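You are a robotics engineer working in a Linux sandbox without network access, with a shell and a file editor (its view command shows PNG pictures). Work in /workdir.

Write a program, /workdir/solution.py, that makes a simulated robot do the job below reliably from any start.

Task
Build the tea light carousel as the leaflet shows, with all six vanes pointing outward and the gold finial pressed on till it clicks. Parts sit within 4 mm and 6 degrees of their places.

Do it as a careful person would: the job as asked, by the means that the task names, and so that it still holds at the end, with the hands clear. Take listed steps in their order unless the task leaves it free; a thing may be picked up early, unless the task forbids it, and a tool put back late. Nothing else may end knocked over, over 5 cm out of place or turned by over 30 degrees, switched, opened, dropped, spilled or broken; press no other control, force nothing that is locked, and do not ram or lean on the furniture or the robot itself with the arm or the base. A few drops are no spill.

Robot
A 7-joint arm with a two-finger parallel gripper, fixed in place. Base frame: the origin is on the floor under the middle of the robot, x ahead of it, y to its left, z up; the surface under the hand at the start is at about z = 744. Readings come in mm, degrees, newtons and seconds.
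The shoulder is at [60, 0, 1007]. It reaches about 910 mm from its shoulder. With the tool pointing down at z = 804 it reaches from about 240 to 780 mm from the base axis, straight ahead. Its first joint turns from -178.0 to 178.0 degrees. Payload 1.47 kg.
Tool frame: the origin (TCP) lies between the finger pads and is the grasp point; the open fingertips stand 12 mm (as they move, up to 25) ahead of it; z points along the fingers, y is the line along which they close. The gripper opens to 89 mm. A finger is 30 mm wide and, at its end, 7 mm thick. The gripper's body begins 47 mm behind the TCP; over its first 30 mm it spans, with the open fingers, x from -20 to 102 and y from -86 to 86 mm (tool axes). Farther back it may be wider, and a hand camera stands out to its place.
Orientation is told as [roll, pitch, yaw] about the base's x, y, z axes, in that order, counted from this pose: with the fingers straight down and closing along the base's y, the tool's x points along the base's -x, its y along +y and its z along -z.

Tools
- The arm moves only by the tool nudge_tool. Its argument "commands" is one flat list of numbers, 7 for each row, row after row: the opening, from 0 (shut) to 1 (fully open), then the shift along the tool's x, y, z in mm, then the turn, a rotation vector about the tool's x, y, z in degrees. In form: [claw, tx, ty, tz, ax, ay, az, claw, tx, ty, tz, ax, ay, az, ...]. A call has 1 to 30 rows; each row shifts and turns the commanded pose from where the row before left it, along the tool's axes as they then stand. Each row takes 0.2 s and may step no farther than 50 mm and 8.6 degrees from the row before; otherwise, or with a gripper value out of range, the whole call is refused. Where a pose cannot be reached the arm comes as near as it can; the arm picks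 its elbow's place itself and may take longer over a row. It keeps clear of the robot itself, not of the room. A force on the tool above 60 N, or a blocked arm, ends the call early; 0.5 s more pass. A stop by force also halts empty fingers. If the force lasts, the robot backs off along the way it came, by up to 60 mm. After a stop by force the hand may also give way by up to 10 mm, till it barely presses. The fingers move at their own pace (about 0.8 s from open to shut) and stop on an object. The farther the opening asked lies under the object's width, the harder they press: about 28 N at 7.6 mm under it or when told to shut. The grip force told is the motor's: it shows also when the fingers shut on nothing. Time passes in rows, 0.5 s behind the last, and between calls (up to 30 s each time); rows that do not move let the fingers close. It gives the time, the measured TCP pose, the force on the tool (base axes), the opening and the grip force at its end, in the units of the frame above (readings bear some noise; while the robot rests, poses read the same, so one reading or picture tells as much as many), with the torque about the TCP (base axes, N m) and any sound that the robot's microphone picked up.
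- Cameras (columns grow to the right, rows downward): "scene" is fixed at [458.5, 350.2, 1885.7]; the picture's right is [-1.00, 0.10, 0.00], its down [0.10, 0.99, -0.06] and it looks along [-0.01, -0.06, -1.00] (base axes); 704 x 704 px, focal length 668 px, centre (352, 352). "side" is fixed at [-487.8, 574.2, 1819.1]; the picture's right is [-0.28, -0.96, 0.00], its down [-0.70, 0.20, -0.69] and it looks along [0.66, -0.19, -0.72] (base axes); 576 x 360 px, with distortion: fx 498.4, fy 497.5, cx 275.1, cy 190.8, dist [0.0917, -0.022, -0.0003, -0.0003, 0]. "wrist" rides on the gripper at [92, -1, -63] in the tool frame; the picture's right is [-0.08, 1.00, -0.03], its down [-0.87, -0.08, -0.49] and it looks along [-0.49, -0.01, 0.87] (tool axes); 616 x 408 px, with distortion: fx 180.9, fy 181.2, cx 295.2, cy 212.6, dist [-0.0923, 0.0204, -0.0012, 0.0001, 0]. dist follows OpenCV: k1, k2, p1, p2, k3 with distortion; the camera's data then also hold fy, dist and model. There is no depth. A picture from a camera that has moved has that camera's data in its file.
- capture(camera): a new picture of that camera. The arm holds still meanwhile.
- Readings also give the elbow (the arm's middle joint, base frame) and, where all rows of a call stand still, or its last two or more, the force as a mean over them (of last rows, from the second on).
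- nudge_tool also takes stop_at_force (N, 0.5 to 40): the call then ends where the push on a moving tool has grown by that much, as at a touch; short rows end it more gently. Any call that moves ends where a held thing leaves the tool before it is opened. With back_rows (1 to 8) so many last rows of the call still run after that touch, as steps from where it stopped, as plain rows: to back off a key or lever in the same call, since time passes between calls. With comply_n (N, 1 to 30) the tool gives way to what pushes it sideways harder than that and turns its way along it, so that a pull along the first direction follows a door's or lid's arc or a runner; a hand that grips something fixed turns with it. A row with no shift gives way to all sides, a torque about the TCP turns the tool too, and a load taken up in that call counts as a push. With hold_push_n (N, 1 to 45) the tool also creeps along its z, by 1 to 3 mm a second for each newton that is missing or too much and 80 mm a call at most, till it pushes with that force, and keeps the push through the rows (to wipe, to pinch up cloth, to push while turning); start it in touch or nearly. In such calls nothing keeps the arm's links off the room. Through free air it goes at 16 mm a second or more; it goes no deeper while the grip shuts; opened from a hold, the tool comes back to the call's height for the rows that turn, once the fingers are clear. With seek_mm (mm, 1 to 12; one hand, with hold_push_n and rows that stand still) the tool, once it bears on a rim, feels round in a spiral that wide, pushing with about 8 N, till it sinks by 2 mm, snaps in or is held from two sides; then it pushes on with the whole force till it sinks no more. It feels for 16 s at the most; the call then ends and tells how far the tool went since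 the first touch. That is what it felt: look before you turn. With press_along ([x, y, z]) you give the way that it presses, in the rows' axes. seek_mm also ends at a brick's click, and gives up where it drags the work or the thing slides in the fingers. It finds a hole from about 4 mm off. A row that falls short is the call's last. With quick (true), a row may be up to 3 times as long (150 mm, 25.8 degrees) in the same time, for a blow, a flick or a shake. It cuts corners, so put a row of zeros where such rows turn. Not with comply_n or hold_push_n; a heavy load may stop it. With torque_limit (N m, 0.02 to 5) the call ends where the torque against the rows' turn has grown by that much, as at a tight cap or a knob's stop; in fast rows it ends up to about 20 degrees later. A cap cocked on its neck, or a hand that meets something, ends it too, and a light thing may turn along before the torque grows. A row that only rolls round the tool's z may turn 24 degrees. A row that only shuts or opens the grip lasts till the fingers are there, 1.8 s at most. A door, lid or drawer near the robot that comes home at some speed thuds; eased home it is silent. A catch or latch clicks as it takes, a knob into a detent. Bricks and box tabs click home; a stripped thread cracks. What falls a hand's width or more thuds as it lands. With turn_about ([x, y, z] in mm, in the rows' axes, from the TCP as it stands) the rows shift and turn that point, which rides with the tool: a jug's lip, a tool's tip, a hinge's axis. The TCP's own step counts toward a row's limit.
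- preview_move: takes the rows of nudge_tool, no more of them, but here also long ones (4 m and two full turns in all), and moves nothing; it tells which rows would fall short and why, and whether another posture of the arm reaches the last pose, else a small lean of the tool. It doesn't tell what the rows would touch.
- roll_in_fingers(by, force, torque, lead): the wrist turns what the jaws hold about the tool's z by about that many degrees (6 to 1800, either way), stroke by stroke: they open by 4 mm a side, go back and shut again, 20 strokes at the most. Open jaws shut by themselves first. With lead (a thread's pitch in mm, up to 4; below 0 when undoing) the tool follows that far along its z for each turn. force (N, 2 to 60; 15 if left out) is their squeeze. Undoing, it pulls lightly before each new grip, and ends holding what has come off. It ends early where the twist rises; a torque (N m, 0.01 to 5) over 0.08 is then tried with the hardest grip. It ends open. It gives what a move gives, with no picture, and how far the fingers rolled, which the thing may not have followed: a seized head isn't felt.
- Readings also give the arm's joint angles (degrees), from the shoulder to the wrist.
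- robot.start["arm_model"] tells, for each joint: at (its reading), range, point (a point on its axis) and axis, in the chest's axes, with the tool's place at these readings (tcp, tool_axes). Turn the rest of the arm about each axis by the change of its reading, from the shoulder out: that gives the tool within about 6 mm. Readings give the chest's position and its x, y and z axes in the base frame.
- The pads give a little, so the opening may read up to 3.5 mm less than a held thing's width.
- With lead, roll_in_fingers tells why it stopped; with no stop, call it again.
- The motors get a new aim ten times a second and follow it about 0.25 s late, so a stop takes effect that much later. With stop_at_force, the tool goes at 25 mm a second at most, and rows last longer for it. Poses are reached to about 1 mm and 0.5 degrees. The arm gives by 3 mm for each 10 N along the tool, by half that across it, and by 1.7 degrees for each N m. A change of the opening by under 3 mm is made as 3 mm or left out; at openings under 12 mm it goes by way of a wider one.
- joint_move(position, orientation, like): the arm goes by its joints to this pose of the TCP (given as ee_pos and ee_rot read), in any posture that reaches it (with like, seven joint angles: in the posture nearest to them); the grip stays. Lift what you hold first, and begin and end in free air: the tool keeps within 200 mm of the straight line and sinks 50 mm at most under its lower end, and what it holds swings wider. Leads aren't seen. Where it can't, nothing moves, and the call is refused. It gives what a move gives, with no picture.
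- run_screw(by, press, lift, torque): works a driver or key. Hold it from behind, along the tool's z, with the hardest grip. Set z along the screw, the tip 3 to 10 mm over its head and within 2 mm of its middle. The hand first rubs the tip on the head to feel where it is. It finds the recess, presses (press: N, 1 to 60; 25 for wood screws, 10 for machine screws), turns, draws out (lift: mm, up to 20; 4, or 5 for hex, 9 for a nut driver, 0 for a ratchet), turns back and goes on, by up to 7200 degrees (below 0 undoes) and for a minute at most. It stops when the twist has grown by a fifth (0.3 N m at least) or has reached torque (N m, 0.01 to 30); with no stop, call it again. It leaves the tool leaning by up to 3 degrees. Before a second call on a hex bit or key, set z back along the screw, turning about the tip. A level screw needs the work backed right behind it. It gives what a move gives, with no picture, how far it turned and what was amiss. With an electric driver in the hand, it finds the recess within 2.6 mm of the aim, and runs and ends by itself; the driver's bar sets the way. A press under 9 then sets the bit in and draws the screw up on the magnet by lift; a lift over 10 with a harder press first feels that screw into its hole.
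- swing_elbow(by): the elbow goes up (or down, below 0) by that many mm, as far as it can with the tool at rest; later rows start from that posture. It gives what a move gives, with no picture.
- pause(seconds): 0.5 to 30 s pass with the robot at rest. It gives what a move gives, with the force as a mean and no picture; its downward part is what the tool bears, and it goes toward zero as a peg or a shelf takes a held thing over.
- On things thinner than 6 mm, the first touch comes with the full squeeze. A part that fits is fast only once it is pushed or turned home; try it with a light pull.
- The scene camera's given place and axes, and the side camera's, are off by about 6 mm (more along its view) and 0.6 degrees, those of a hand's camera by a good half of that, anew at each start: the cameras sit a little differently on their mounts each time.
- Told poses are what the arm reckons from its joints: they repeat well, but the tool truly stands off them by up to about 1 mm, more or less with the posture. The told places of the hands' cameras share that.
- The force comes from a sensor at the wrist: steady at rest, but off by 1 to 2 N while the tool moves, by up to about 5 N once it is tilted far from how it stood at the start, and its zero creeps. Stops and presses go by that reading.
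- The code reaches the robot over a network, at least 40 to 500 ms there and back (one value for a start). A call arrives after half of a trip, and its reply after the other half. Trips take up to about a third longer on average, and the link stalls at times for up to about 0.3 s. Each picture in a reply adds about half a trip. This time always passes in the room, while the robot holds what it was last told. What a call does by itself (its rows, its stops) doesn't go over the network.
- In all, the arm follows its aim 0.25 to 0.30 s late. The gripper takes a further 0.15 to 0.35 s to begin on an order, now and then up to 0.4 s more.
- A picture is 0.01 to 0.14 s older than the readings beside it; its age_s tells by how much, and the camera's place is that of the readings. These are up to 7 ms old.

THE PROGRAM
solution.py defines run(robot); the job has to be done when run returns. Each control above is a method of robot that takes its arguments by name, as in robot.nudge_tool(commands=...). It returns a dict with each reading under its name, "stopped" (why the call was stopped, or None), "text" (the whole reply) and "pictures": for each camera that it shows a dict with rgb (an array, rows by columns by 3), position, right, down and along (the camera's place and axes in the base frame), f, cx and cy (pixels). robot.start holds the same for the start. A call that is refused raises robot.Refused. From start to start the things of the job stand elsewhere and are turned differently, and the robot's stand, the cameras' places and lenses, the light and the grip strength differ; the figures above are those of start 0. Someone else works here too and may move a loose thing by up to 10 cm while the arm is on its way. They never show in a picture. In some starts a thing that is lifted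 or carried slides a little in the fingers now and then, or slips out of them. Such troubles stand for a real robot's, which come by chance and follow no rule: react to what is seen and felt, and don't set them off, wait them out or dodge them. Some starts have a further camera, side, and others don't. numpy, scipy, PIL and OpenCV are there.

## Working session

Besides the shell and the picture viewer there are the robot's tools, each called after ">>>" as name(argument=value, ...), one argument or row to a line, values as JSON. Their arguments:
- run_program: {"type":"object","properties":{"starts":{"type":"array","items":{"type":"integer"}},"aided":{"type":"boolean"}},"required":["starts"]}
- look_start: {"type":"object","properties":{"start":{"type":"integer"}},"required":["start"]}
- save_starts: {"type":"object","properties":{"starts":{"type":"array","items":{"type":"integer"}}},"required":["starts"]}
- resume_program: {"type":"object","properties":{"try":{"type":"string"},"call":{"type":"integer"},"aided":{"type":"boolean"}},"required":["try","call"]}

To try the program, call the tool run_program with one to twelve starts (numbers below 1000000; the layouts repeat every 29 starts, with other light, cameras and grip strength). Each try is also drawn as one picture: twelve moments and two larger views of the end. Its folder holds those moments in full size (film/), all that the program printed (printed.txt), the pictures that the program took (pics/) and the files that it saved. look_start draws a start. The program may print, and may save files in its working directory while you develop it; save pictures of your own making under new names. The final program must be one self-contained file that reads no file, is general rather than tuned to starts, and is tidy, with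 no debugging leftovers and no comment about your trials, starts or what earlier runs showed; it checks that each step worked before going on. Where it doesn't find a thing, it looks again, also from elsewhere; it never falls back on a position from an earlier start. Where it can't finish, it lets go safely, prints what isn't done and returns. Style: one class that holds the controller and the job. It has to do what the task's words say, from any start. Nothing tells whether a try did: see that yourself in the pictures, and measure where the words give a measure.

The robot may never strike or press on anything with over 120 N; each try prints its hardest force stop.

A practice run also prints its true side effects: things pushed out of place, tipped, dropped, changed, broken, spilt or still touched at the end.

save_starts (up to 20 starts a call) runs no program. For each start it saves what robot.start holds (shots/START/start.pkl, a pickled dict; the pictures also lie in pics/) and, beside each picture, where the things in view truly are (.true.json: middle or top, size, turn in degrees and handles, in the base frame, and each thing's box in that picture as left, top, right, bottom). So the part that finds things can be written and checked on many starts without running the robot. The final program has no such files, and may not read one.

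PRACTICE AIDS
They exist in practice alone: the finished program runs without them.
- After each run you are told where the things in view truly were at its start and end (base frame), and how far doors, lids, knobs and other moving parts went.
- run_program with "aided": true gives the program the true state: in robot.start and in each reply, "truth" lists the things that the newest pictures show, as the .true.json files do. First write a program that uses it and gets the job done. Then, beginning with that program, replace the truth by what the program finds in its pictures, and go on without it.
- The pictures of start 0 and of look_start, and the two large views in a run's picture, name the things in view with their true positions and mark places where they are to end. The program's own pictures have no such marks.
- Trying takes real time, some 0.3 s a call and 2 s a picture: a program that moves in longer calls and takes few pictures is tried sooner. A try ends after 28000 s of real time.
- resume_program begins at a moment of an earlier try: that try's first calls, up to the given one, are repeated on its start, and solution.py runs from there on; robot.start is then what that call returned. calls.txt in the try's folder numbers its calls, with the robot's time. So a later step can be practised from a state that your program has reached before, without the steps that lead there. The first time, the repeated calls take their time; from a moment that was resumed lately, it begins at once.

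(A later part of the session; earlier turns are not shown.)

```bash
cd /workdir; cat dev/shapes.py dev/kin.py
```

```text
def ball(radius, z):
    return [(max(radius * np.cos(a), 0.05), z + radius * np.sin(a)) for a in np.radians(np.arange(-90, 91, 15))]


def resting(z=0.0, pitch=0.0, roll=0.0):
    return Pose([0, 0, z], ry(pitch) @ rx(roll))


class Kind:
    """One sort of thing: its shape, its main colour and the ways in which it can lie, or lean on something.

    period is the turn about its own z that leaves it unchanged, 0 for any turn."""

    def __init__(self, name, scale, parts, paint, count=1, period=0, rests=(resting(),), face=None):
        self.name, self.paint, self.count, self.period = name, paint, count, period
        self.shape = Shape(parts, scale)
        self.rests = [Pose(rest.p * scale, rest.R) for rest in rests]
        slants = product((-15, 30), (-30, 150)) if name == "vane" else product((20, 45, 70), [0])
        self.slants = [self.grounded(resting(0, pitch, roll)) for pitch, roll in slants]
        painted = Shape(face, scale).solids if face else [s for s in self.shape.solids if s.paint == paint]
        self.face = [np.vstack([s.corners, s.edges[::7, 0]]) for s in painted]

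    def grounded(self, pose):
        return pose.raised(-pose(self.shape.corners)[:, 2].min())

    def centred(self, rest):
        """A way of lying, with the thing's middle over the origin."""
        return rest.shifted(-rest(self.shape.middle) * [1, 1, 0])

    def yaws(self, rest, spot):
        """The turns that are worth trying for one that lies at a spot."""
        if self.name == "leaflet":
            return azimuth_of(spot) + np.arange(-70, 71, 10)
        if rest.R[2, 2] < 0.9999:
            return np.arange(0, 360, 10)
        return [0] if self.name in ROUND else np.arange(0, self.period, 10)


def make_kinds(scale):
    """The kit and the things around it, in mm for a base of 224 mm."""
    quarters = toward(np.arange(0, 360, 90))
    base = [lathe([(112, 0), (112, 16.5), (109.3, 19.7)], "red"),
            lathe([(9, 19.7), (9, SOCKET_TOP)], "gold"), round_hole(5.95, SOCKET_TOP)]
    for at in RING_ORBIT * quarters:
        base += [lathe([(23.05, 19.7), (23.05, 24.5)], "gold", at), round_hole(20.6, 24.5, at)]
    spindle = [lathe([(3, -SPINDLE_FOOT), (4, 2 - SPINDLE_FOOT), (4, 0)], "gold"), lathe([(12, 0), (12, COLLAR_TOP)], "wood"),
               lathe([(7, COLLAR_TOP), (7, SHAFT_TOP - 2), (6, SHAFT_TOP)], "wood", pitch=3),
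               lathe([(3.9, SHAFT_TOP), (3.9, PIN_TOP - 2), (2.9, PIN_TOP)], "gold")]
    turntable = [lathe([(48.9, 0), (48.9, DISC_TOP)], "white"), lathe([(13, DISC_TOP), (13, 27.7)], "white"),
                 round_hole(7.5, 27.7)]
    turntable += [lathe([(2.9, DISC_TOP), (2.9, PEG_TOP - 1), (2.3, PEG_TOP)], "wood", at)
                  for at in PEG_ORBIT * quarters]
    tree = [lathe([(10.95, 0), (10.95, 16)], "wood"), lathe([(10.65, 16), (6, 29.7)], "green"),
            lathe([(8.9, 29.7), (3.95, 43.7)], "green"), lathe([(6.8, 43.7), (0.6, 58)], "green")]
    hub = [lathe([(28.5, 0), (28.5, HUB_TOP)], "red")]
    hub += [square_hole(HOLE_ORBIT, half, z).placed(Pose(R=rz(a)))
            for a in range(0, 360, 60) for half, z in ((4.65, HUB_TOP), (3.5, HUB_TOP - 1.3))]
    finial = [lathe([(9.95, 0), (9.95, 24), (5.4, 26.8)], "gold"), lathe(ball(BALL_RADIUS, FINIAL_TOP - BALL_RADIUS), "gold")]
    square = np.array([(-1, -1, 0), (1, -1, 0), (1, 1, 0), (-1, 1, 0)])
    blade = [(31.4, -9), (88.1, -22.8), (100, -14.9), (100, 14.9), (88.1, 22.8), (31.4, 9)]
    vane = [box((-4.9, 37.1), (-5.4, 5.4), (-STEM_HALF, STEM_HALF), "wood"),
            Solid([half * square - z * UP for half, z in ((2.3, VANE_PEG), (3, VANE_PEG - 1), (3, STEM_HALF))], "wood"),
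            prism(blade, -1, 1, "wood").placed(Pose(R=rx(30)))]
    leaflet, sheet = ([Solid([[(0, y, 0), (156, y, 257), (x, y, z)] for y in (-212, 212)], "white", pitch=10)]
                      for x, z in ((290, 0), (157, 256)))
    kinds = [
        Kind("leaflet", 1.0, leaflet, "white", period=360, face=sheet),
        Kind("base", scale, base, "red", period=90),
        Kind("rack", scale, [box((-150, 150), (-22, 22), (-13, 13), "brown", pitch=4)], "brown", period=180,
             rests=(resting(13), resting(22, roll=90))),
        Kind("block", scale, [box((-35.5, 35.5), (-35.5, 35.5), (0, BLOCK_TOP), "brown")], "brown", period=90),
        Kind("turntable", scale, turntable, "white", period=90),
        Kind("hub", scale, hub, "red", period=60),
        Kind("spindle", scale, spindle, "wood", rests=(resting(BLOCK_TOP), resting(12.2, 92.1))),
        Kind("vane", scale, vane, "wood", 6, 360,
             (resting(18.6, 10, -29), resting(16.6, 7.4, -41), resting(32, 2), resting(6.5, -7.4, -80),
              resting(7.2, 0, 165.3), resting(7.7, 0, 133))),
        Kind("tea light", scale, [lathe([(18.95, 0), (18.95, 15.4)], "white")], "white", 4,
             face=[lathe([(18.95, 14), (18.95, 15.4)], "white")]),
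        Kind("tree", scale, tree, "green", 4, rests=(resting(), resting(13.1, 98.4))),
        Kind("finial", scale, finial, "gold", rests=(resting(9.95, 90), resting())),
    ]
    return {kind.name: kind for kind in kinds}


def tip_ahead(opening):
    """How far the fingertips stand ahead of the TCP; they swing on 55 mm links."""
    return np.sqrt(55**2 - (opening / 2 - 9) ** 2) - 29.9


@lru_cache(maxsize=None)
def gripper_shape(opening):
    """Fingers, links and body in the tool frame."""
    half, tip = opening / 2, tip_ahead(opening)
    swing = np.arcsin((half - 9) / 55) + np.radians(26.5)
    inner = [(half + 1, tip - 41), (half + 15, tip - 41), (half + 16, tip - 50), (27, -77), (13, -77)]
    outer = [(half + 15, tip - 42), (half + 31, tip - 56), (35 + 58 * np.sin(swing), 58 * np.cos(swing) - 91), (38, -96)]
    parts = []
    for side in (1, -1):
        parts += [box((-15, 15), (side * half, side * (half + 6.5)), (tip - 41, tip), "pad"),
                  box((-8, 8), (side * (half + 6), side * (half + 13)), (tip - 44, tip - 12), "grey")]
        parts += [Solid([[(x, side * y, z) for y, z in outline] for x in (-width, width)], "grey")
                  for outline, width in ((inner, 15), (outer, 7))]
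    parts.append(Solid([[(-x, -52, z), (x, -52, z), (x, 52, z), (-x, 52, z)] for x, z in ((21, -45), (38, -150))], "white"))
    parts.append(box((-56, -28), (-27, 27), (-122, -80), "grey"))
    return Shape(parts)


def skin(solids, pitch=7.0):
    """Points all over the surfaces of convex bodies."""
    points = []
    for solid in solids:
        spans = [np.arange(lo + 0.5, hi, pitch) for lo, hi in zip(solid.corners.min(0), solid.corners.max(0))]
        grid = np.stack(np.meshgrid(*spans), -1).reshape(-1, 3)
        depth = grid @ solid.normals.T - solid.offsets
        nearest, depth = depth.argmax(1), depth.max(1)
        shell = (depth < 0) & (depth > -pitch)
        creases = solid.edges[(solid.edges[:, 2] * solid.edges[:, 3]).sum(1) < 0.82, 0]
        points += [(grid - depth[:, None] * solid.normals[nearest])[shell], solid.corners, creases[::3]]
    return np.vstack(points)


def round_grasps(name, scale, lying):
    """Grasps across a round part, with the tool leaning in the part's x-z plane.

    Those off the middle of the pads, or less deep, only serve to fetch the part from a tight spot."""
    radius, low, along, play = {"tea light": (18.95, 5.6, 8, 12), "spindle": (7, 114, 100, 14),
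                                "turntable": (13, 7.6, 16, 12), "tree": (10.95, 2.8, 7, 10),
                                "hub": (28.5, 3.5, 8, 10), "finial": (9.95, 6, 10, 10)}[name]
    width, grasps = 2 * radius * scale, []
    leans = (45, 53, 61, 75, 90, 105, 120) if lying else (34, 40) if name == "turntable" else (0, 10, 18, 26, 34)
    for lean, (aside, back) in product(sorted({*leans, *np.negative(leans)}), ((0, 0), (10, 0), (-10, 0), (0, 4.5))):
        R, usual = hand(0, lean), not (aside or back)
        reach, sink = 15 * np.abs(R[[0, 2], 0])
        if lying:
            tip = [np.sign(lean) * (reach + 2.2 - width / 2), 0, along * scale]
        else:
            tip = [np.sign(lean) * (0 if aside else -1 if name == "turntable" else -5), 0, low * scale + sink]
        short = max(1.2 * (name == "tea light"), 1.8 + sink - tip[2])
        pose = Pose(tip, R) @ Pose([aside, 0, -tip_ahead(width) - min(back, radius - 5.5)])
        grasps.append(Grasp(pose, width, width + (play if usual else 7), short,
                            (lean / 45) ** 2 + 0.2 * (lean < 0) + 5 * (not usual), usual and abs(lean) < 65))
    return grasps


def vane_grasps(shape):
    """Grasps on a vane's stem or peg that miss the rest of it.

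    The firm ones lie on the stem's flats, from above. From below, only those that lean far can turn the vane over."""
    stem, peg, blade = skin(shape.solids[:1], 1.0), skin(shape.solids[1:2], 1.0), skin(shape.solids[2:], 2.0)
    neck, grasps = blade[:, 0].min(), []
    ways = [*product((0, 180), (0, 6, 12), range(-40, 41, 10), (-1, 0.5, 2, 3.5), [neck - 17.5]),
            *product((0, 180), (20, 30, 42), range(-30, 31, 10), (2, 3.5, 5, 6.5), (neck - 17.5, neck - 13)),
            *product((0, 180), (52, 62, 70, 80), range(-30, 31, 10), (-0.5, 1, 2.5, 4, 5.5), (neck - 17.5, neck - 11.5)),
            *product([0], (180, 187), (-48, -55, -62), range(-13, -7), [neck - 10]),
            *product((0, 180), [180], range(-30, 31, 15), range(-6, 3, 2), [neck - 17.5]),
            *product((90, 270), range(135, 226, 15), [0], (-7.5, -9), [0])]
    for side, roll, lean, depth, along in ways:
        part, rest, askew = (peg, stem, 0) if side % 180 else (stem, np.vstack([peg, blade]), abs(wrap(roll, 90)))
        tip = Pose(R=rx(roll)) @ Pose([along, 0, -depth], hand(side, lean))
        part, rest = tip.inv()(part), tip.inv()(rest)
        width, slack = np.ptp(part[:, 1]), 1.5 if askew > 15 else 0
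        held = part[(np.abs(part[:, 0]) < 15) & (part[:, 2] < -2.2 * slack), 1]
        area = min((held > width / 2 - 1.5).sum(), (held < 1.5 - width / 2).sum())
        in_the_way = (np.abs(rest[:, 0]) < 16.5) & (rest[:, 2] < 0.5) & (np.abs(rest[:, 1]) > width / 2 + slack)
        if area > (45 if slack else 28) and not in_the_way.any():
            cost = 300 / area + 0.06 * askew + (lean / 35) ** 2 + (side > 0) + 20 * (roll > 90 and lean > -45)
            firm = roll < 15 and area > 90
            grasps.append(Grasp(tip @ Pose(-tip_ahead(width) * UP), width, width + 7, 0, cost, firm))
    return grasps


def squared(vane):
    """A vane's pose in the tool frame once the pads have turned its stem flat between them."""
    flat, pivot = np.abs(vane.R[1]).argmax(), vane([14, 0, 0])
    swing = np.cross(vane.R[:, flat] * np.sign(vane.R[1, flat]), [0, 1, 0])
    return Pose(pivot * [1, 0, 1], turn(unit(swing) * np.degrees(np.arcsin(np.linalg.norm(swing))))) @ vane.shifted(-pivot)


class Thing:
    """A thing on the table. Once built in, it has a bearer and a slot on it."""

    def __init__(self, kind, pose):
        self.kind, self.name = kind, kind.name
        self.seen_close = False
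        self.bearer = self.slot = None
        self.riders = []
        self.pose = pose
        self.move_to(pose)

    def move_to(self, pose):
        """Takes the riders along, and notes the room that the thing and all that is under it take up."""
        for rider in self.riders:
            rider.move_to(pose @ self.pose.inv() @ rider.pose)
        self.pose, self.middle, self.columns = pose, pose(self.kind.shape.middle), []
        for solid in self.kind.shape.solids:
            corners = pose(solid.corners)
            corners = np.vstack([corners, corners - 400 * UP])
            faces = np.unique(ConvexHull(corners).equations.round(5), axis=0)
            self.columns.append((corners.min(0), corners.max(0), faces))

    def with_riders(self):
        """The shape of the thing together with what sits on it."""
        riders = [solid.placed(self.pose.inv() @ rider.pose) for rider in self.riders for solid in rider.kind.shape.solids]
        return Shape(self.kind.shape.parts + riders, span=self.kind.shape.radius + 20)

    def distance(self, points, margins, far):
        """The least distance of points, each less its margin, as long as it is under far."""
        near = np.hypot(*(points - self.middle)[:, :2].T) < self.kind.shape.radius + margins + far
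        points, margins, least = points[near], margins[near], far
        for low, high, faces in self.columns if near.any() else ():
            outside = np.maximum(low - points, points - high).max(1)
            near = outside < margins + least
            if near.any():
                gaps = np.maximum((points[near] @ faces[:, :3].T + faces[:, 3]).max(1), outside[near])
                least = min(least, (gaps - margins[near]).min())
        return least
class Arm:
    """Kinematics of the arm, batched over postures."""

    def __init__(self, start):
        model = start["arm_model"]
        points = np.array(model["point"] + [model["tcp"]], float)
        axes = unit(np.array(model["axis"], float))
        tool = np.array(model["tool_axes"], float).T
        for j, angle in enumerate(model["at"]):
            back = turn(-angle * axes[j])
            points[j + 1:] = (points[j + 1:] - points[j]) @ back.T + points[j]
            axes[j + 1:] = axes[j + 1:] @ back.T
            tool = back @ tool
        self.shoulder = points[0] + np.array(start["chest position"], float)
        self.links = np.diff(points, axis=0)
        self.axes = axes
        self.cross = np.array([np.cross(np.eye(3), a) for a in axes])
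        self.tool = Rotation.from_matrix(tool).as_matrix()
        self.low, self.high = np.array(model["range"], float).T

    def forward(self, q):
        """Joint points (the TCP last), joint axes and tool axes for postures q."""
        a = np.radians(np.atleast_2d(q))
        R = np.broadcast_to(np.eye(3), (len(a), 3, 3))
        points, axes = [np.broadcast_to(self.shoulder, (len(a), 3))], []
        for j, K in enumerate(self.cross):
            axes.append(R @ self.axes[j])
            s, c = np.sin(a[:, j, None, None]), np.cos(a[:, j, None, None])
            R = R @ (np.eye(3) + s * K + (1 - c) * (K @ K))
            points.append(points[-1] + R @ self.links[j])
        return np.stack(points, 1), np.stack(axes, 1), R @ self.tool

    def balls(self, q):
        """Centres and radii of balls that cover the arm from the shoulder to the flange."""
        points, axes, R = (each[0] for each in self.forward(q))
        elbow, wrist = points[3], points[5]
        forearm = wrist + axes[4] * ((elbow - wrist) @ axes[4])
        stretches = [(self.shoulder, elbow, 5, 90), (forearm, wrist, 8, 68), (wrist, wrist, 1, 78),
                     (points[7] - 175 * R[:, 2], points[7] - 265 * R[:, 2], 4, 52)]
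        return (np.vstack([np.linspace(a, b, n) for a, b, n, _ in stretches]),
                np.concatenate([np.full(n, radius) for _, _, n, radius in stretches]))

    def seed(self, p, R):
        """An elbow-up posture near each pose."""
        wrist = p - 247 * R[:, :, 2] - self.shoulder
        heading = np.arctan2(wrist[:, 1], wrist[:, 0])
        ahead = np.stack([np.cos(heading), np.sin(heading), 0 * heading], 1)
        pitch = np.arctan2((R[:, :, 2] * ahead).sum(1), -R[:, 2, 2])
        r = np.hypot(wrist[:, 0], wrist[:, 1]) - 76 * np.cos(pitch)
        h = wrist[:, 2] - 76 * np.sin(pitch)
        d = np.clip(np.hypot(r, h), 120, 640)
        upper, fore = 297.7, 351.2
        q = np.zeros((len(p), 7))
        q[:, 0] = np.degrees(heading)
        q[:, 1] = np.degrees(np.arctan2(r, h) - np.arccos((upper**2 + d**2 - fore**2) / (2 * upper * d))) - 10.2
        q[:, 3] = 202.9 - np.degrees(np.arccos((upper**2 + fore**2 - d**2) / (2 * upper * fore)))
        q[:, 5] = 180 - np.degrees(pitch) - q[:, 1] - q[:, 3]
        rest = self.forward(q)[2].transpose(0, 2, 1) @ R
        q[:, 6] = np.degrees(np.arctan2(rest[:, 1, 0] - rest[:, 0, 1], rest[:, 0, 0] + rest[:, 1, 1]))
        return q

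    def solve(self, p, R, q=None):
        """Postures for the poses, and how awkward each is (inf where out of reach)."""
        p, R = np.reshape(p, (-1, 3)).astype(float), np.reshape(R, (-1, 3, 3))
        q = self.seed(p, R) if q is None else np.array(np.broadcast_to(q, (len(p), 7)), float)
        low, high = self.low + 10, self.high - 10
        low[[3, 5]] = 36, 5
        ease = np.tile([1, 1, 0.35, 1, 1, 1, 1.0], (len(q), 1))
        for _ in range(22):
            q = np.clip(q, low, high)
            points, axes, now = self.forward(q)
            J = np.concatenate([np.cross(axes, points[:, -1:] - points[:, :-1]) / 300, axes], 2).transpose(0, 2, 1)
            miss = np.concatenate([(p - points[:, -1]) / 300,
                                   Rotation.from_matrix(R @ now.transpose(0, 2, 1)).as_rotvec()], 1)
            free = ease
            for _ in range(2):
                W = J * free[:, None]
                step = np.linalg.solve(W @ J.transpose(0, 2, 1) + 1e-3 * np.eye(6), miss[..., None])
                step = (W.transpose(0, 2, 1) @ step)[..., 0]
                free = ease * ~((q <= low) & (step < 0) | (q >= high) & (step > 0))
            q = q + np.degrees(step) / np.maximum(1, np.abs(step).max(1, keepdims=True) / 0.3)
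        q = np.clip(q, low, high)
        nimble = np.linalg.svd(J, compute_uv=False)[:, -1]
        awkward = (0.1 / nimble) ** 2 + (q[:, 2] / 50) ** 2 + (q[:, 4] / 100) ** 2 + (q[:, 6] / 160) ** 6
        awkward += (np.maximum(195 - np.hypot(*(points[:, 3, :2] - MAST).T), 0) / 25) ** 2
        stretched = (np.maximum(62 - q[:, 3], 0) / 12) ** 2
        return q, np.where((np.abs(miss).max(1) < 2e-3) & (awkward < 4), awkward + stretched, np.inf)
```

```bash
cd /workdir; cat dev/job1.py
```

```text
def above(pose, height):
    """A tool pose drawn back as nearly upward as its pads can slide off a thing."""
    return pose.shifted(height * unit(UP - pose.R[2, 1] * pose.R[:, 1]))


def beside(pose, ahead, across):
    """A tool pose shifted on its level, toward its camera and along the way its fingers close."""
    side = unit(pose.R[:, 1] * [1, 1, 0])
    return pose.shifted(ahead * np.cross(UP, side) + across * side)


def apart(a, b):
    """Distance and angle between two poses."""
    return np.linalg.norm(a.p - b.p), np.linalg.norm(turn_of(a.R.T @ b.R))


def between(a, b, shift, angle=8.0):
    """Poses on the straight way from a to b, at most so far apart; the last one is b."""
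    distance, swing = np.linalg.norm(b.p - a.p), turn_of(a.R.T @ b.R)
    count = int(np.ceil(max(1, distance / shift, np.linalg.norm(swing) / angle)))
    return [Pose(a.p + (b.p - a.p) * k / count, a.R @ turn(swing * k / count)) for k in range(1, count + 1)]


class Carousel:
    """The controller and the job."""

    def __init__(self, robot):
        self.robot, self.arm = robot, Arm(robot.start)
        self.note(robot.start)
        self.aim, self.opening = self.tool, FULL_OPENING
        self.camera = self.tool.inv() @ View(robot.start["pictures"]["wrist"]).pose
        self.mounts = {"wrist": Pose(), "scene": Pose()}
        self.scale, self.level = 0.97, 744.0
        self.kinds = make_kinds(self.scale)
        self.things, self.table = [], None
        self.held = self.in_hand = self.grasp = self.hold = None
        self.calibrated = self.clicked = False
        self.mirages, self.failures, self.chance = [], 0, np.random.default_rng(0)

    # ---- Moving ----

    def note(self, reply):
        R = Rotation.from_euler("xyz", reply["ee_rot"], degrees=True).as_matrix() @ FINGERS_DOWN
        self.reply, self.tool = reply, Pose(reply["ee_pos"], R)
        self.joints, self.width = np.array(reply["joint angles"], float), reply["gripper_width"]
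        if re.search(r"heard:.*(snap|click)", reply["text"]):
            self.clicked |= any(finial.bearer or finial is self.held for finial in self.all("finial"))

    def follow(self, path, **options):
        """Takes the tool through poses, a row for each. Tells whether it got to the last."""
        for first in range(0, len(path), 30):
            rows = []
            for pose in path[first:first + 30]:
                step = self.aim.inv() @ pose
                rows += [np.clip(self.opening / FULL_OPENING, 0, 1), *step.p, *turn_of(step.R)]
                self.aim = pose
            self.note(self.robot.nudge_tool(commands=[float(v) for v in rows], **options))
            distance, angle = apart(self.aim, self.tool)
            if self.reply["stopped"] or distance > 6 or angle > 3:
                self.aim = self.tool
                return False
        return True

    def rest(self, rows=2):
        self.follow([self.aim] * rows)

    def glide(self, *waypoints, pace=45.0, exactly=True):
        """Moves through free air and comes to rest."""
        if all(max(apart(self.aim, waypoint)) < 0.05 for waypoint in waypoints):
            return
        path = [self.aim]
        for waypoint in waypoints:
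            path += between(path[-1], waypoint, pace)
        arrived, stopped = self.follow(path[1:] + path[-1:] * 2), self.reply["stopped"]
        self.check_hold()
        if stopped or exactly and not arrived:
            raise Trouble(f"the arm did not get through ({stopped or 'out of reach'})")
        self.aim = self.aim.twisted(0.4 * np.r_[self.tool.p - self.aim.p, turn_of(self.tool.R @ self.aim.R.T)])

    def feel(self, *legs, force=4.0):
        """Moves along (pose, mm per row) legs until the tool touches. Tells whether the way was free."""
        path = [self.aim]
        for pose, pace in legs:
            path += between(path[-1], pose, pace)
        free = self.follow(path[1:], stop_at_force=force)
        self.check_hold()
        return free

    def set_fingers(self, opening):
        self.opening = opening
        self.rest(1)

    def check_hold(self):
        """Notices when the held part is gone. The grip also slackens briefly in a slide, so a doubt is read again."""
        for _ in range(3):
            if not self.held or self.reply["grip_force"] > 0.9 and self.width > 0.4 * self.grasp.width:
                return
            self.rest(3)
        lost, self.held = self.held, None
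        self.things.remove(lost)
        raise Trouble(f"the {lost.name} left the fingers")

    def route(self, goal):
        """Three clear legs to a goal: up, across as low as can be, and down. From a tight spot it steps aside first."""
        (posture,), (awkward,) = self.arm.solve(goal.p, goal.R)

        def no_worse(leg):
            gap = self.least_gap(*leg[0])
            return self.is_clear(leg, min(gap - 0.5, 0.4 * gap, 5))

        for aside in (0 * UP, *(50 * toward(np.arange(0, 360, 45)))) if np.isfinite(awkward) else ():
            step = [(self.aim, self.joints), *self.straight(self.aim, self.aim.shifted(aside))]
            for height in (0, 110, 150, 190, 230, 270, 310, 370, 440, 510) if no_worse(step) else ():
                up, down = self.rise(*step[-1], height), self.rise(goal, posture, height)
                across = self.sweep(up[-1][1], down[-1][1])
                if self.is_clear(across, 20) and no_worse(up) and no_worse(down):
                    return up, across, down
        raise Trouble("no clear way was found")

    def travel(self, goal):
        """Goes to a pose by a clear way. A load is carried gently, in rows."""
        up, across, down = self.route(goal)
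        lead, rows = [pose for pose, _ in up], across[2::2]
        length = int(np.ceil(len(rows) / np.ceil(len(rows) / 15)))
        for first in range(0, len(rows), length):
            leg = rows[first:first + length]
            by_joints = length > 4 and not self.held
            self.glide(*lead, *[pose for pose, _ in leg if not by_joints], exactly=False)
            if not self.take_posture(*leg[-1]):
                self.glide(*[pose for pose, _ in (leg if by_joints else leg[-1:])])
            lead = []
        self.glide(*[pose for pose, _ in down[-2:0:-1]], goal)

    def straight(self, start, end):
        """Tool poses and postures on a short straight way near the tool; none if it leaves the reach."""
        way = between(start, end, 12)
        postures, awkward = self.arm.solve([pose.p for pose in way], [pose.R for pose in way], self.joints)
        return list(zip(way, postures)) if np.isfinite(awkward[len(way) // 2:]).all() else []

    def take_posture(self, pose, posture):
        """Goes to a pose by the joints, unless the arm is there in about that posture. Tells whether it is there."""
        elbows = self.arm.forward([self.joints, posture])[0][:, 3]
        alike = np.linalg.norm(elbows[1] - elbows[0]) < 50 and np.abs(self.joints - posture)[3:].max() < 20
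        if not (alike and max(apart(self.tool, pose)) < 4) and self.is_clear(self.sweep(self.joints, posture), 10):
            orientation = Rotation.from_matrix(pose.R @ FINGERS_DOWN).as_euler("xyz", degrees=True)
            with suppress(self.robot.Refused):
                self.note(self.robot.joint_move(position=pose.p.tolist(), orientation=orientation.tolist(), like=posture.tolist()))
                self.aim = pose if max(apart(self.tool, pose)) < 4 and not self.reply["stopped"] else self.tool
                self.check_hold()
                if self.reply["stopped"]:
                    raise Trouble(f"the arm did not get through ({self.reply['stopped']})")
        return max(apart(self.tool, pose)) < 6

    def sweep(self, start, end):
        """An odd number of tool poses and postures while all joints turn evenly."""
        tips = self.arm.forward(np.linspace(start, end, 9))
        shift = np.linalg.norm(np.diff(tips[0][:, -1], axis=0), axis=1).max()
        angle = np.linalg.norm(turn_of(tips[2][1:] @ tips[2][:-1].transpose(0, 2, 1)), axis=1).max()
        postures = np.linspace(start, end, 2 * int(8 * max(shift / 42, angle / 7.5)) + 3)
        points, _, axes = self.arm.forward(postures)
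        return [(Pose(p, R), q) for p, R, q in zip(points[:, -1], axes, postures)]

    def rise(self, pose, posture, height):
        """Tool poses and postures on the way up to a height over the table, drawn in where the reach ends."""
        lift = max(0, self.level + height - pose.p[2])
        tops = [pose.raised(by) for by in np.linspace(0, lift, 1 + int(np.ceil(lift / 40)))]
        postures = self.arm.solve([top.p for top in tops], [top.R for top in tops], posture)[0]
        points, _, axes = self.arm.forward(postures)
        return list(zip([pose] + [Pose(p, R) for p, R in zip(points[1:, -1], axes[1:])], postures))

    # ---- Room ----

    def all(self, name):
        return [thing for thing in self.things if thing.name == name]

    def loose(self, name):
        return [thing for thing in self.all(name) if thing.bearer is None]

    def the(self, name):
        if not self.all(name):
            raise Trouble(f"the {name} was not found")
        return self.all(name)[0]

    @lru_cache(maxsize=None)
    def hand_points(self, opening):
        """Points on the gripper and its camera, each with a margin."""
        housing = self.camera([0, 0, -15])
        surface = skin(gripper_shape(opening).solids)
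        bracket = np.linspace([30, 0, -125], housing, 9)
        margins = np.clip((tip_ahead(opening) - 20 - surface[:, 2]) / 15, 0, 2.5)
        return np.vstack([surface, bracket, housing]), np.r_[margins, np.full(9, 11), 25]

    def gaps(self, tool, posture, opening, ignore=None, laden=False):
        """How near the robot comes to the table and to each thing, up to 25 mm."""
        points, margins = self.hand_points(round(opening))
        centres, radii = self.arm.balls(posture)
        points, margins = np.vstack([tool(points), centres]), np.r_[margins, radii]
        if laden and self.held:
            load = (tool @ self.in_hand)(self.held.kind.shape.edges[::5, 0])
            points, margins = np.vstack([points, load]), np.r_[margins, np.zeros(len(load))]
        heights = points[:, 2] - margins - self.level
        points, margins = points[heights < 290], margins[heights < 290]
        return np.array([min(heights.min(), 25)] + [thing.distance(points, margins, 25) for thing in self.things
                                                    if thing is not ignore and thing is not self.held])

    def least_gap(self, tool, posture):
        return self.gaps(tool, posture, max(self.width, self.opening), laden=True).min()

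    def is_clear(self, leg, least):
        return all(self.least_gap(pose, posture) >= least for pose, posture in leg)

    def choose(self, options, ignore=None, lift=65.0, least=1.0, further=None):
        """The cost and index of the best of some (tool pose, opening, cost) options, by posture and free room.

        After failures the choice is varied."""
        count = len(options)
        poses = [pose for pose, _, _ in options]
        poses += [above(pose, lift) for pose in poses]
        postures, awkward = self.arm.solve([pose.p for pose in poses], [pose.R for pose in poses])
        bounds = np.maximum(awkward[:count], awkward[count:]) + [cost for _, _, cost in options]
        bounds += max(self.failures - 1, 0) * 2 * self.chance.random(count)
        keep, scored = 40 if further else 1, []
        for index in np.argsort(bounds):
            if not np.isfinite(bounds[index]) or len(scored) >= keep and bounds[index] >= scored[keep - 1][0]:
                break
            gaps = self.gaps(poses[index], postures[index], options[index][1], ignore)
            if gaps.min() >= least and lift:
                gaps = np.minimum(gaps, self.gaps(poses[count + index], postures[count + index], options[index][1], ignore))
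            if gaps.min() >= least:
                scored = sorted(scored + [(bounds[index] + (8 / gaps - 8 / 25).sum(), index)])
        if further:
            totals = ((cost + further(index), index) for cost, index in scored)
            scored = sorted(islice((total for total in totals if np.isfinite(total[0])), 25))
        return scored[0] if scored else (np.inf, None)
```

```bash
cd /workdir; cat dev/job2.py
```

```text
    # ---- Seeing ----

    def look(self, camera="wrist"):
        view = View(self.robot.capture(camera=camera)["pictures"][camera])
        if camera == "wrist":
            self.tool = view.pose @ self.camera.inv()
        view = view.moved(view.pose @ self.mounts[camera])
        view.robot = [(gripper_shape(round(self.width)), self.tool)]
        return view

    def look_from_beside(self, pose):
        """A wrist picture from a clear place next to a tool pose, for a second line of sight."""
        options = [(beside(pose, ahead, across).raised(higher), self.opening, abs(ahead) / 40 + higher / 40)
                   for ahead, across in ((0, 60), (0, -60), (60, 0), (-60, 0)) for higher in (0, 30, 80)]
        index = self.choose(options, lift=0, least=20)[1]
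        self.travel(pose if index is None else options[index][0])
        return self.look()

    def blockers(self, thing, but=()):
        """What may hide a thing."""
        return [(other.kind.shape, other.pose) for other in self.things if other not in (thing, self.held, *but)
                and np.linalg.norm(other.middle - thing.middle) < other.kind.shape.radius + thing.kind.shape.radius + 120]

    def hidden_by_robot(self, view, posture):
        points, _, axes = self.arm.forward(posture)
        centres, radii = self.arm.balls(posture)
        gripper = Pose(points[0, -1], axes[0])([[0, 0, -50], self.camera.p])
        return view.balls_mask(np.vstack([centres, gripper]), np.r_[radii + 15, 95, 45])

    def parking_places(self):
        """Folded poses to either side, first the one that hides less of the table from the scene camera."""
        view = View(self.robot.start["pictures"]["scene"])
        table = view.table_mask()
        ahead = azimuth_of(view.on_level([np.argwhere(table).mean(0)[::-1]], self.level)[0] - self.arm.shoulder)
        places = []
        for azimuth in np.clip([ahead - 80, ahead + 80], -95, 95):
            pose = Pose(self.arm.shoulder + 265 * toward(azimuth) + 80 * UP, hand(azimuth, 20))
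            posture = self.arm.solve(pose.p, pose.R)[0][0]
            places.append(((table & self.hidden_by_robot(view, posture)).sum(), pose))
        return [pose for _, pose in sorted(places, key=lambda scored: scored[0])]

    def viewpoint(self, point, distance, azimuth, lean):
        """A clear pose, near the one asked for, from which the wrist camera looks at a point."""
        options = []
        for turned, leaned, farther in product((0, -20, 20, -45, 45), (0, -12, 12), (0, 40, 90, 150)):
            R = hand(azimuth + turned, lean + leaned)
            pose = Pose(point - R @ self.camera([0, 0, distance + farther]), R)
            options.append((pose, self.opening, abs(turned) / 30 + abs(leaned) / 15 + farther / 50))
        index = self.choose(options, lift=0, least=25)[1]
        return None if index is None else options[index][0]

    def overviews(self):
        """Pictures of the table, each with the mask of what the robot hides, from one place after another."""
        for pose in self.parking_places():
            self.travel(pose)
            view = self.look("scene")
            rim = cv2.convexHull(cv2.findNonZero(view.table_mask().astype(np.uint8)))[:, 0]
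            self.table = view.on_level(rim, self.level)[:, :2].astype(np.float32)
            yield view, self.hidden_by_robot(view, self.joints)
        sights = [(base.middle + 60 * toward(azimuth), 240, azimuth, 10)
                  for base in self.all("base") for azimuth in azimuth_of(base.pose.p) + np.array([-140, -40, 40, 140])]
        sights += [((self.arm.shoulder + radius * toward(azimuth)) * [1, 1, 0] + self.level * UP, 380, azimuth, -25)
                   for azimuth, radius in product(range(-100, 101, 40), (380, 640))]
        for sight in sights:
            pose = self.viewpoint(*sight) if self.inside_table(sight[0]) > -50 else None
            if pose:
                self.travel(pose)
                view = self.look()
                yield view, view.gripper_mask(3)

    def inside_table(self, point):
        return cv2.pointPolygonTest(self.table, (float(point[0]), float(point[1])), True)

    def survey(self, wanted):
        """Finds what has moved or is not known yet; for the wanted kinds it looks all over the table."""
        for count, (view, hidden) in enumerate(self.overviews()):
            if count == 0 and self.all("base"):
                self.track_base(view)
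                self.things = [thing for thing in self.things if thing.bearer or thing is self.held
                               or thing.name == "base" or not view.lacks(thing, hidden, 0.45)]
            self.read_table(view, hidden)
            if all(len(self.all(name)) == self.kinds[name].count for name in (wanted if count else self.kinds)):
                break

    def track_base(self, view):
        base = self.the("base")
        score, pose = view.slide(base.kind, base.pose, view.paints["red"], 130)
        if score > 0.3 and apart(pose, base.pose)[0] > 8:
            base.move_to(view.best_turn(base.kind, pose, ()))
            base.seen_close = False

    def unexplained(self, view, kind, but=None):
        """The mask of a picture without the known things that could be taken for one of a kind."""
        free = np.ones(view.size[::-1], bool)
        for thing in self.things:
            if thing is not but:
                floor = thing.name in ("base", "turntable", "hub", "rack", "block") and thing.kind.paint != kind.paint
                solids = [solid for solid in thing.kind.shape.solids if not floor or solid.paint != thing.kind.paint]
                free &= ~view.covered_by(solids, thing.pose, 1 if floor else 2)
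        return free

    def read_table(self, view, hidden):
        """Adds the missing things that a picture shows."""
        table = view.table_mask()
        for kind in self.kinds.values():
            paint = view.paints[kind.paint] * ~hidden * (True if kind.name in ("leaflet", "spindle") else table)
            while len(self.all(kind.name)) < kind.count:
                pose = self.likeliest(view, kind, paint * self.unexplained(view, kind))
                if not pose:
                    break
                reaches = (5, 4, 3, 2, 1.5) if kind.name == "leaflet" else (2, 1.5, 1)
                self.things.append(Thing(kind, fit([view], kind.shape, pose, [3, 3, 0.01, 0.01, 0.01, 3], reaches=reaches).pose))

    def likeliest(self, view, kind, likeness):
        """The likeliest pose for a kind of thing, if there is one; after failures less will do."""
        scored = []
        for score, pose in view.search(kind, likeness, self.level):
            if kind.name == "vane" and pose.R[2, 2] > 0.99:
                score += 0.15 if self.over_rack(pose) else -1
            if score > (0.45 if self.failures < 3 else 0.28) and not (kind.name == "spindle" and pose.R[2, 2] > 0.9):
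                scored.append((score - 0.1 * (abs(pose.R[2, 2] - kind.rests[0].R[2, 2]) > 0.5), pose))
        for block in self.all("block") if kind.name == "spindle" else ():
            if view.slide(kind, block.pose @ kind.rests[0], likeness, 3)[0] > 0.2:
                scored.append((2, block.pose @ kind.rests[0]))
        scored = [(score - 0.5 * self.mirages_at(kind, pose), pose) for score, pose in scored if self.mirages_at(kind, pose) < 2]
        return best(scored)[1] if scored else None

    def mirages_at(self, kind, pose):
        """How often a close look has found no such thing there."""
        return sum(name == kind.name and np.linalg.norm(middle - pose(kind.shape.middle)) < 15 for name, middle in self.mirages)

    def miss(self, thing):
        self.mirages.append((thing.name, thing.middle))
        if not thing.bearer and thing.name != "base":
            self.things.remove(thing)
        raise Trouble(f"a {thing.name} is not where it was seen")

    def over_rack(self, pose):
        return any((np.abs(rack.pose.inv()(pose.p)[:2]) < [150, 14]).all() for rack in self.all("rack"))

    def sight_base(self, view, guess):
        """The base's pose from one picture alone: first by its red patch, then by all its edges."""
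        kind, blockers = self.kinds["base"], self.blockers(self.the("base"))
        disc = Shape(kind.shape.solids[:1], creases=False)
        pose = view.slide(kind, guess, view.paints["red"], 50)[1]
        pose = fit([view.painted("red")], disc, pose, [9, 9, 9, 0.3, 0.3, 0.01], blockers, reaches=(12, 9, 7, 5, 3, 2)).pose
        pose = view.best_turn(kind, pose, blockers)
        starts = [pose.shifted(share * (pose.p - view.at) + drop * view.R[:, 1]) for share in (-0.03, -0.015, 0, 0.015)
                  for drop in (-2, 0)]
        return max((fit([view], kind.shape, start, [9, 9, 9, 3, 3, 3], blockers) for start in starts),
                   key=lambda result: result.support)

    def calibrate(self):
        """Looks at the base from all round, for the wrist camera's mount, the kit's size and the table's height."""
        base, sights = self.the("base"), []
        outward = azimuth_of(base.pose.p - self.arm.shoulder)
        for turned, lean, distance in ((-135, 20, 220), (-75, -10, 330), (-25, 20, 210), (0, -25, 240), (50, 0, 360),
                                       (90, 25, 220), (140, -5, 230)):
            pose = self.viewpoint(base.middle, distance, outward + turned, lean)
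            if pose:
                self.travel(pose)
                view = self.look()
                sight = self.sight_base(view, base.pose)
                if sight.support > 0.4:
                    sights.append((view.pose, sight))
        if len(sights) < 4:
            raise Trouble("the base was not seen well enough")
        first = sights[0][1].pose

        def unpack(x):
            return Pose(x[:3], turn(x[3:6])), Pose(first.p + x[6:9], rz(azimuth_of(first.R[:, 0]) + x[9])), 1 + x[10] / 100

        def miss(expected, sight):
            quarters = np.round(azimuth_of((expected.R.T @ sight.pose.R)[:, 0]) / 90)
            twist = np.r_[expected.p - sight.pose.p, turn_of(expected.R @ rz(90 * quarters) @ sight.pose.R.T)]
            spread = sight.covariance + np.diag([0.3, 0.3, 0.3, 0.08, 0.08, 0.08]) ** 2
            return np.linalg.solve(np.linalg.cholesky(spread), twist)

        def misses(x):
            mount, pose, growth = unpack(x)
            out = [x[:6] / [4, 4, 5, 0.4, 0.4, 0.4]]
            for camera, sight in sights:
                seen = (camera @ mount).inv() @ pose
                out.append(miss(camera @ Pose(seen.p / growth, seen.R), sight))
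            return np.concatenate(out)

        result = least_squares(misses, least_squares(misses, np.zeros(11)).x, loss="cauchy", f_scale=2.5)
        if (np.abs(result.fun[6:]).reshape(-1, 6).max(1) < 5).sum() < 4:
            raise Trouble("the sights of the base do not agree")
        self.mounts["wrist"], pose, growth = unpack(result.x)
        self.scale *= growth
        self.kinds = make_kinds(self.scale)
        for thing in self.things:
            thing.kind = self.kinds[thing.name]
            if thing is not base:
                thing.move_to(thing.pose.shifted(pose.p - base.pose.p))
        base.move_to(pose)
        base.seen_close, self.level = True, pose.p[2]
        self.travel(self.parking_places()[0])
        view = self.look("scene")
        seen = view.slide(base.kind, pose, view.paints["red"], 40)[1]
        seen = fit([view], base.kind.shape, seen, [20, 20, 20, 0.01, 0.01, 1], self.blockers(base)).pose
        self.mounts["scene"] = self.mounts["scene"] @ view.pose.inv() @ pose @ seen.inv() @ view.pose

    def ways_to_lie(self, thing, rests, turns):
        """For each of some ways in which a loose part may lie at its place: poses, turned by some angles."""
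        heading = azimuth_of(thing.pose.R[:, 2 if thing.name in ROUND else 0])
        for rest in rests:
            if rest.p[2] < 25 or rest in thing.kind.slants or thing.name == "vane" and self.over_rack(thing.pose):
                yield [Pose([*thing.middle[:2], self.level], rz(heading + turned)) @ thing.kind.centred(rest)
                       for turned in (turns if abs(rest.R[2, 2]) < 0.9999 else [0])]

    def recognise(self, thing, views, reach=30):
        """Finds a thing in close pictures, near where it was seen. Tells whether it is there.

        With two pictures it is also found where it lies or leans on something."""
        kind, blockers, face = thing.kind, self.blockers(thing), np.vstack(thing.kind.face).mean(0)
        likeness = {view: np.where(self.unexplained(view, kind, thing) & ~view.gripper_mask(1),
                                   view.paints[kind.paint], np.float32(0.3)) for view in views}

        def judged(pose, spread):
            if thing.name in ROUND and kind.period:
                pose = views[-1].best_turn(kind, fit(views, kind.shape, pose, spread, blockers).pose, blockers)
            result = fit(views, kind.shape, pose, spread, blockers, reaches=(4, 3, 2, 1.5, 1, 1))
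            colour = np.mean([view.slide(kind, result.pose, likeness[view], 0)[0] for view in views])
            return result.support + 0.3 * colour - 0.15 * (spread is LEANING), result.pose

        def triangulated(pose):
            other = views[-2].slide(kind, pose, likeness[views[-2]], 40)[1]
            rays = np.stack([unit(views[-1].at - pose(face)), unit(other(face) - views[-2].at)], 1)
            return pose.shifted(np.clip(np.linalg.pinv(rays)[0] @ (other.p - pose.p), 0, 90) * rays[:, 0])

        def slid(poses):
            return best(views[-1].slide(kind, pose, likeness[views[-1]], reach) for pose in poses)[1]

        loose = thing.name in STEPS and not thing.bearer
        scored = [judged(thing.pose, spread) for spread in (SLIDING, LEANING)[:len(views)]]
        scored.append(judged(slid([thing.pose]), SLIDING))
        if loose and not (thing.name in ROUND and thing.pose.R[2, 2] > 0.99):
            scored += [judged(slid(poses), SLIDING) for poses in self.ways_to_lie(thing, kind.rests, range(-12, 13, 3))]
        if loose and len(views) > 1 and best(scored)[0] < 0.8:
            for rests, spread in ((kind.rests, SLIDING), (kind.slants, LEANING)):
                for pose in map(slid, self.ways_to_lie(thing, rests, range(0, 360, 6))):
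                    scored += [judged(pose, spread), judged(triangulated(pose), LEANING)]
            for roll in (0, 180) if thing.name == "vane" else (0,):
                scored.append(judged(best(scored)[1] @ Pose(R=rx(roll)), LEANING))
        score, pose = best(scored)
        self.score = score
        if score > 0.38:
            thing.move_to(pose)
            thing.seen_close = True
        return score > 0.38

    def check_neighbours(self, thing, view):
        """Looks whether the things round one are still in their places, and makes those more exact."""
        for other in self.things:
            near = np.linalg.norm(other.middle - thing.middle) < other.kind.shape.radius + 110
            if not near or other.bearer or other is thing or other.name == "leaflet":
                continue
            if view.shows(other.pose(other.kind.shape.corners)).mean() < 0.7:
                continue
            gone = view.lacks(other, view.gripper_mask(3), 0.1) and not self.mirages_at(other.kind, other.pose)
            if gone and not any(shape.hides(pose.inv()([other.middle]), pose.inv()(view.at), 8)[0] for shape, pose in self.blockers(other)):
                self.miss(other)
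            if not other.seen_close:
                self.recognise(other, [view], reach=12)

    def look_at_hold(self):
        """Takes a picture and updates how the held part sits in the fingers.

        The part counts as slid when a new pose suits this picture better and the hold's first picture worse."""
        view, shape = self.look(), self.held.kind.shape
        self.held.move_to(self.tool @ self.in_hand)
        now = view.behind(self.blockers(self.held)).within(self.tool)
        first, pose = self.hold = self.hold or (now, self.in_hand)
        result = fit([first, now], shape, self.in_hand, [0.3, 0.8, 0.3, 0.8, 0.5, 0.8], prior=pose)
        shown, unhindered = (len(shape.seen_edges(pose, now, blockers)) for blockers in (now.robot, now.robot[:1]))
        if first is not now and shown > min(0.85 * unhindered, 50):
            ray = unit((pose(shape.middle) - now.at) * [1, 0, 1])
            across, spread = ry(90) @ ray, np.diag([0, 0.5, 0, 1, 6, 1])
            spread[:3, 0], spread[:3, 2] = 4 * across, 0.6 * ray
            starts = [Pose(slid * across, ry(tipped)) @ result.pose for slid in (-6, -3, 0, 3, 6) for tipped in (-6, 0, 6)]
            fits = [fit([now], shape, start, spread, prior=pose, reaches=(4, 3, 2, 1.5, 1, 1)) for start in starts]
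            free = best((each.support - 0.006 * sum(apart(each.pose, pose)), each) for each in fits)[1]
            gain = fit([first, now], shape, free.pose, [1] * 6, reaches=(1,)).supports - result.supports
            if gain[1] > 0.06 + 0.008 * sum(apart(free.pose, pose)) and gain[1] - gain[0] > 0.2:
                result, self.hold = free, (now, free.pose)
            self.gain = gain, result.supports[-1]
            if result.supports[-1] < 0.15:
                raise Trouble(f"the {self.held.name} sits badly in the fingers")
        self.in_hand = result.pose
        return view.behind([(shape, self.tool @ self.in_hand)])

    def lookouts(self, bearer, over):
        """Clear poses to either side of a tool pose, from which the hand and its load hide the least of the bearer."""
        shape, blockers, camera = bearer.with_riders(), self.blockers(bearer, bearer.riders), self.hold[0]
        least = min(8, self.least_gap(over, self.joints) - 0.5)

        def clear(pose):
            way = self.straight(over, pose)
            return way and self.is_clear(way, least)

        def merit(pose):
            hand_and_load = [(gripper_shape(round(self.width)), pose), (self.held.kind.shape, pose @ self.in_hand)]
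            seen = shape.seen_edges(bearer.pose, camera.moved(pose @ camera.pose), hand_and_load + blockers)
            return len(seen) * (120 + abs((pose.p - over.p) @ over.R[:, 1]) - (pose.p - over.p)[2])

        for side in (1, -1):
            poses = [beside(over, ahead, side * across).raised(higher)
                     for ahead, across, higher in product((-40, 0, 40), (0, 30, 60), (0, 25))]
            yield next(filter(clear, sorted(poses, key=merit, reverse=True)), over)

    def measure_bearer(self, bearer, views):
        """Updates the pose of a built-in part that takes the next one; it has some play and may have spun."""
        kind, shape, blockers = bearer.kind, bearer.with_riders(), self.blockers(bearer, bearer.riders)
        tilt = 0.6 if bearer.bearer else 0.05

        def fitted(pose):
            height = self.seat_pose(bearer.name, 0).p[2] if bearer.bearer else self.level
            upright = Pose([*pose.p[:2], height], rz(azimuth_of(pose.R[:, 0])))
            return fit(views, shape, pose, [2, 2, 0.3, tilt, tilt, 3 if kind.period else 0.01], blockers, upright,
                       reaches=(4, 3, 2, 1.5, 1, 1))

        results = [fitted(bearer.pose)]
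        if results[0].supports.max() < 0.5:
            results += [fitted(bearer.pose.shifted(4 * toward(azimuth))) for azimuth in range(0, 360, 60)]
        if kind.period and len(views) < 3:
            pose = max(results, key=lambda each: each.supports.sum()).pose
            results += [fitted(view.best_turn(kind, pose, blockers, shape if bearer.bearer else None)) for view in views]
        result = max(results, key=lambda each: each.supports.sum() + 0.05 * (each is results[0]))
        self.gain = result.supports
        if result.supports.max() < 0.3:
            raise Trouble(f"the {bearer.name} is not where it was")
        bearer.move_to(result.pose)
```

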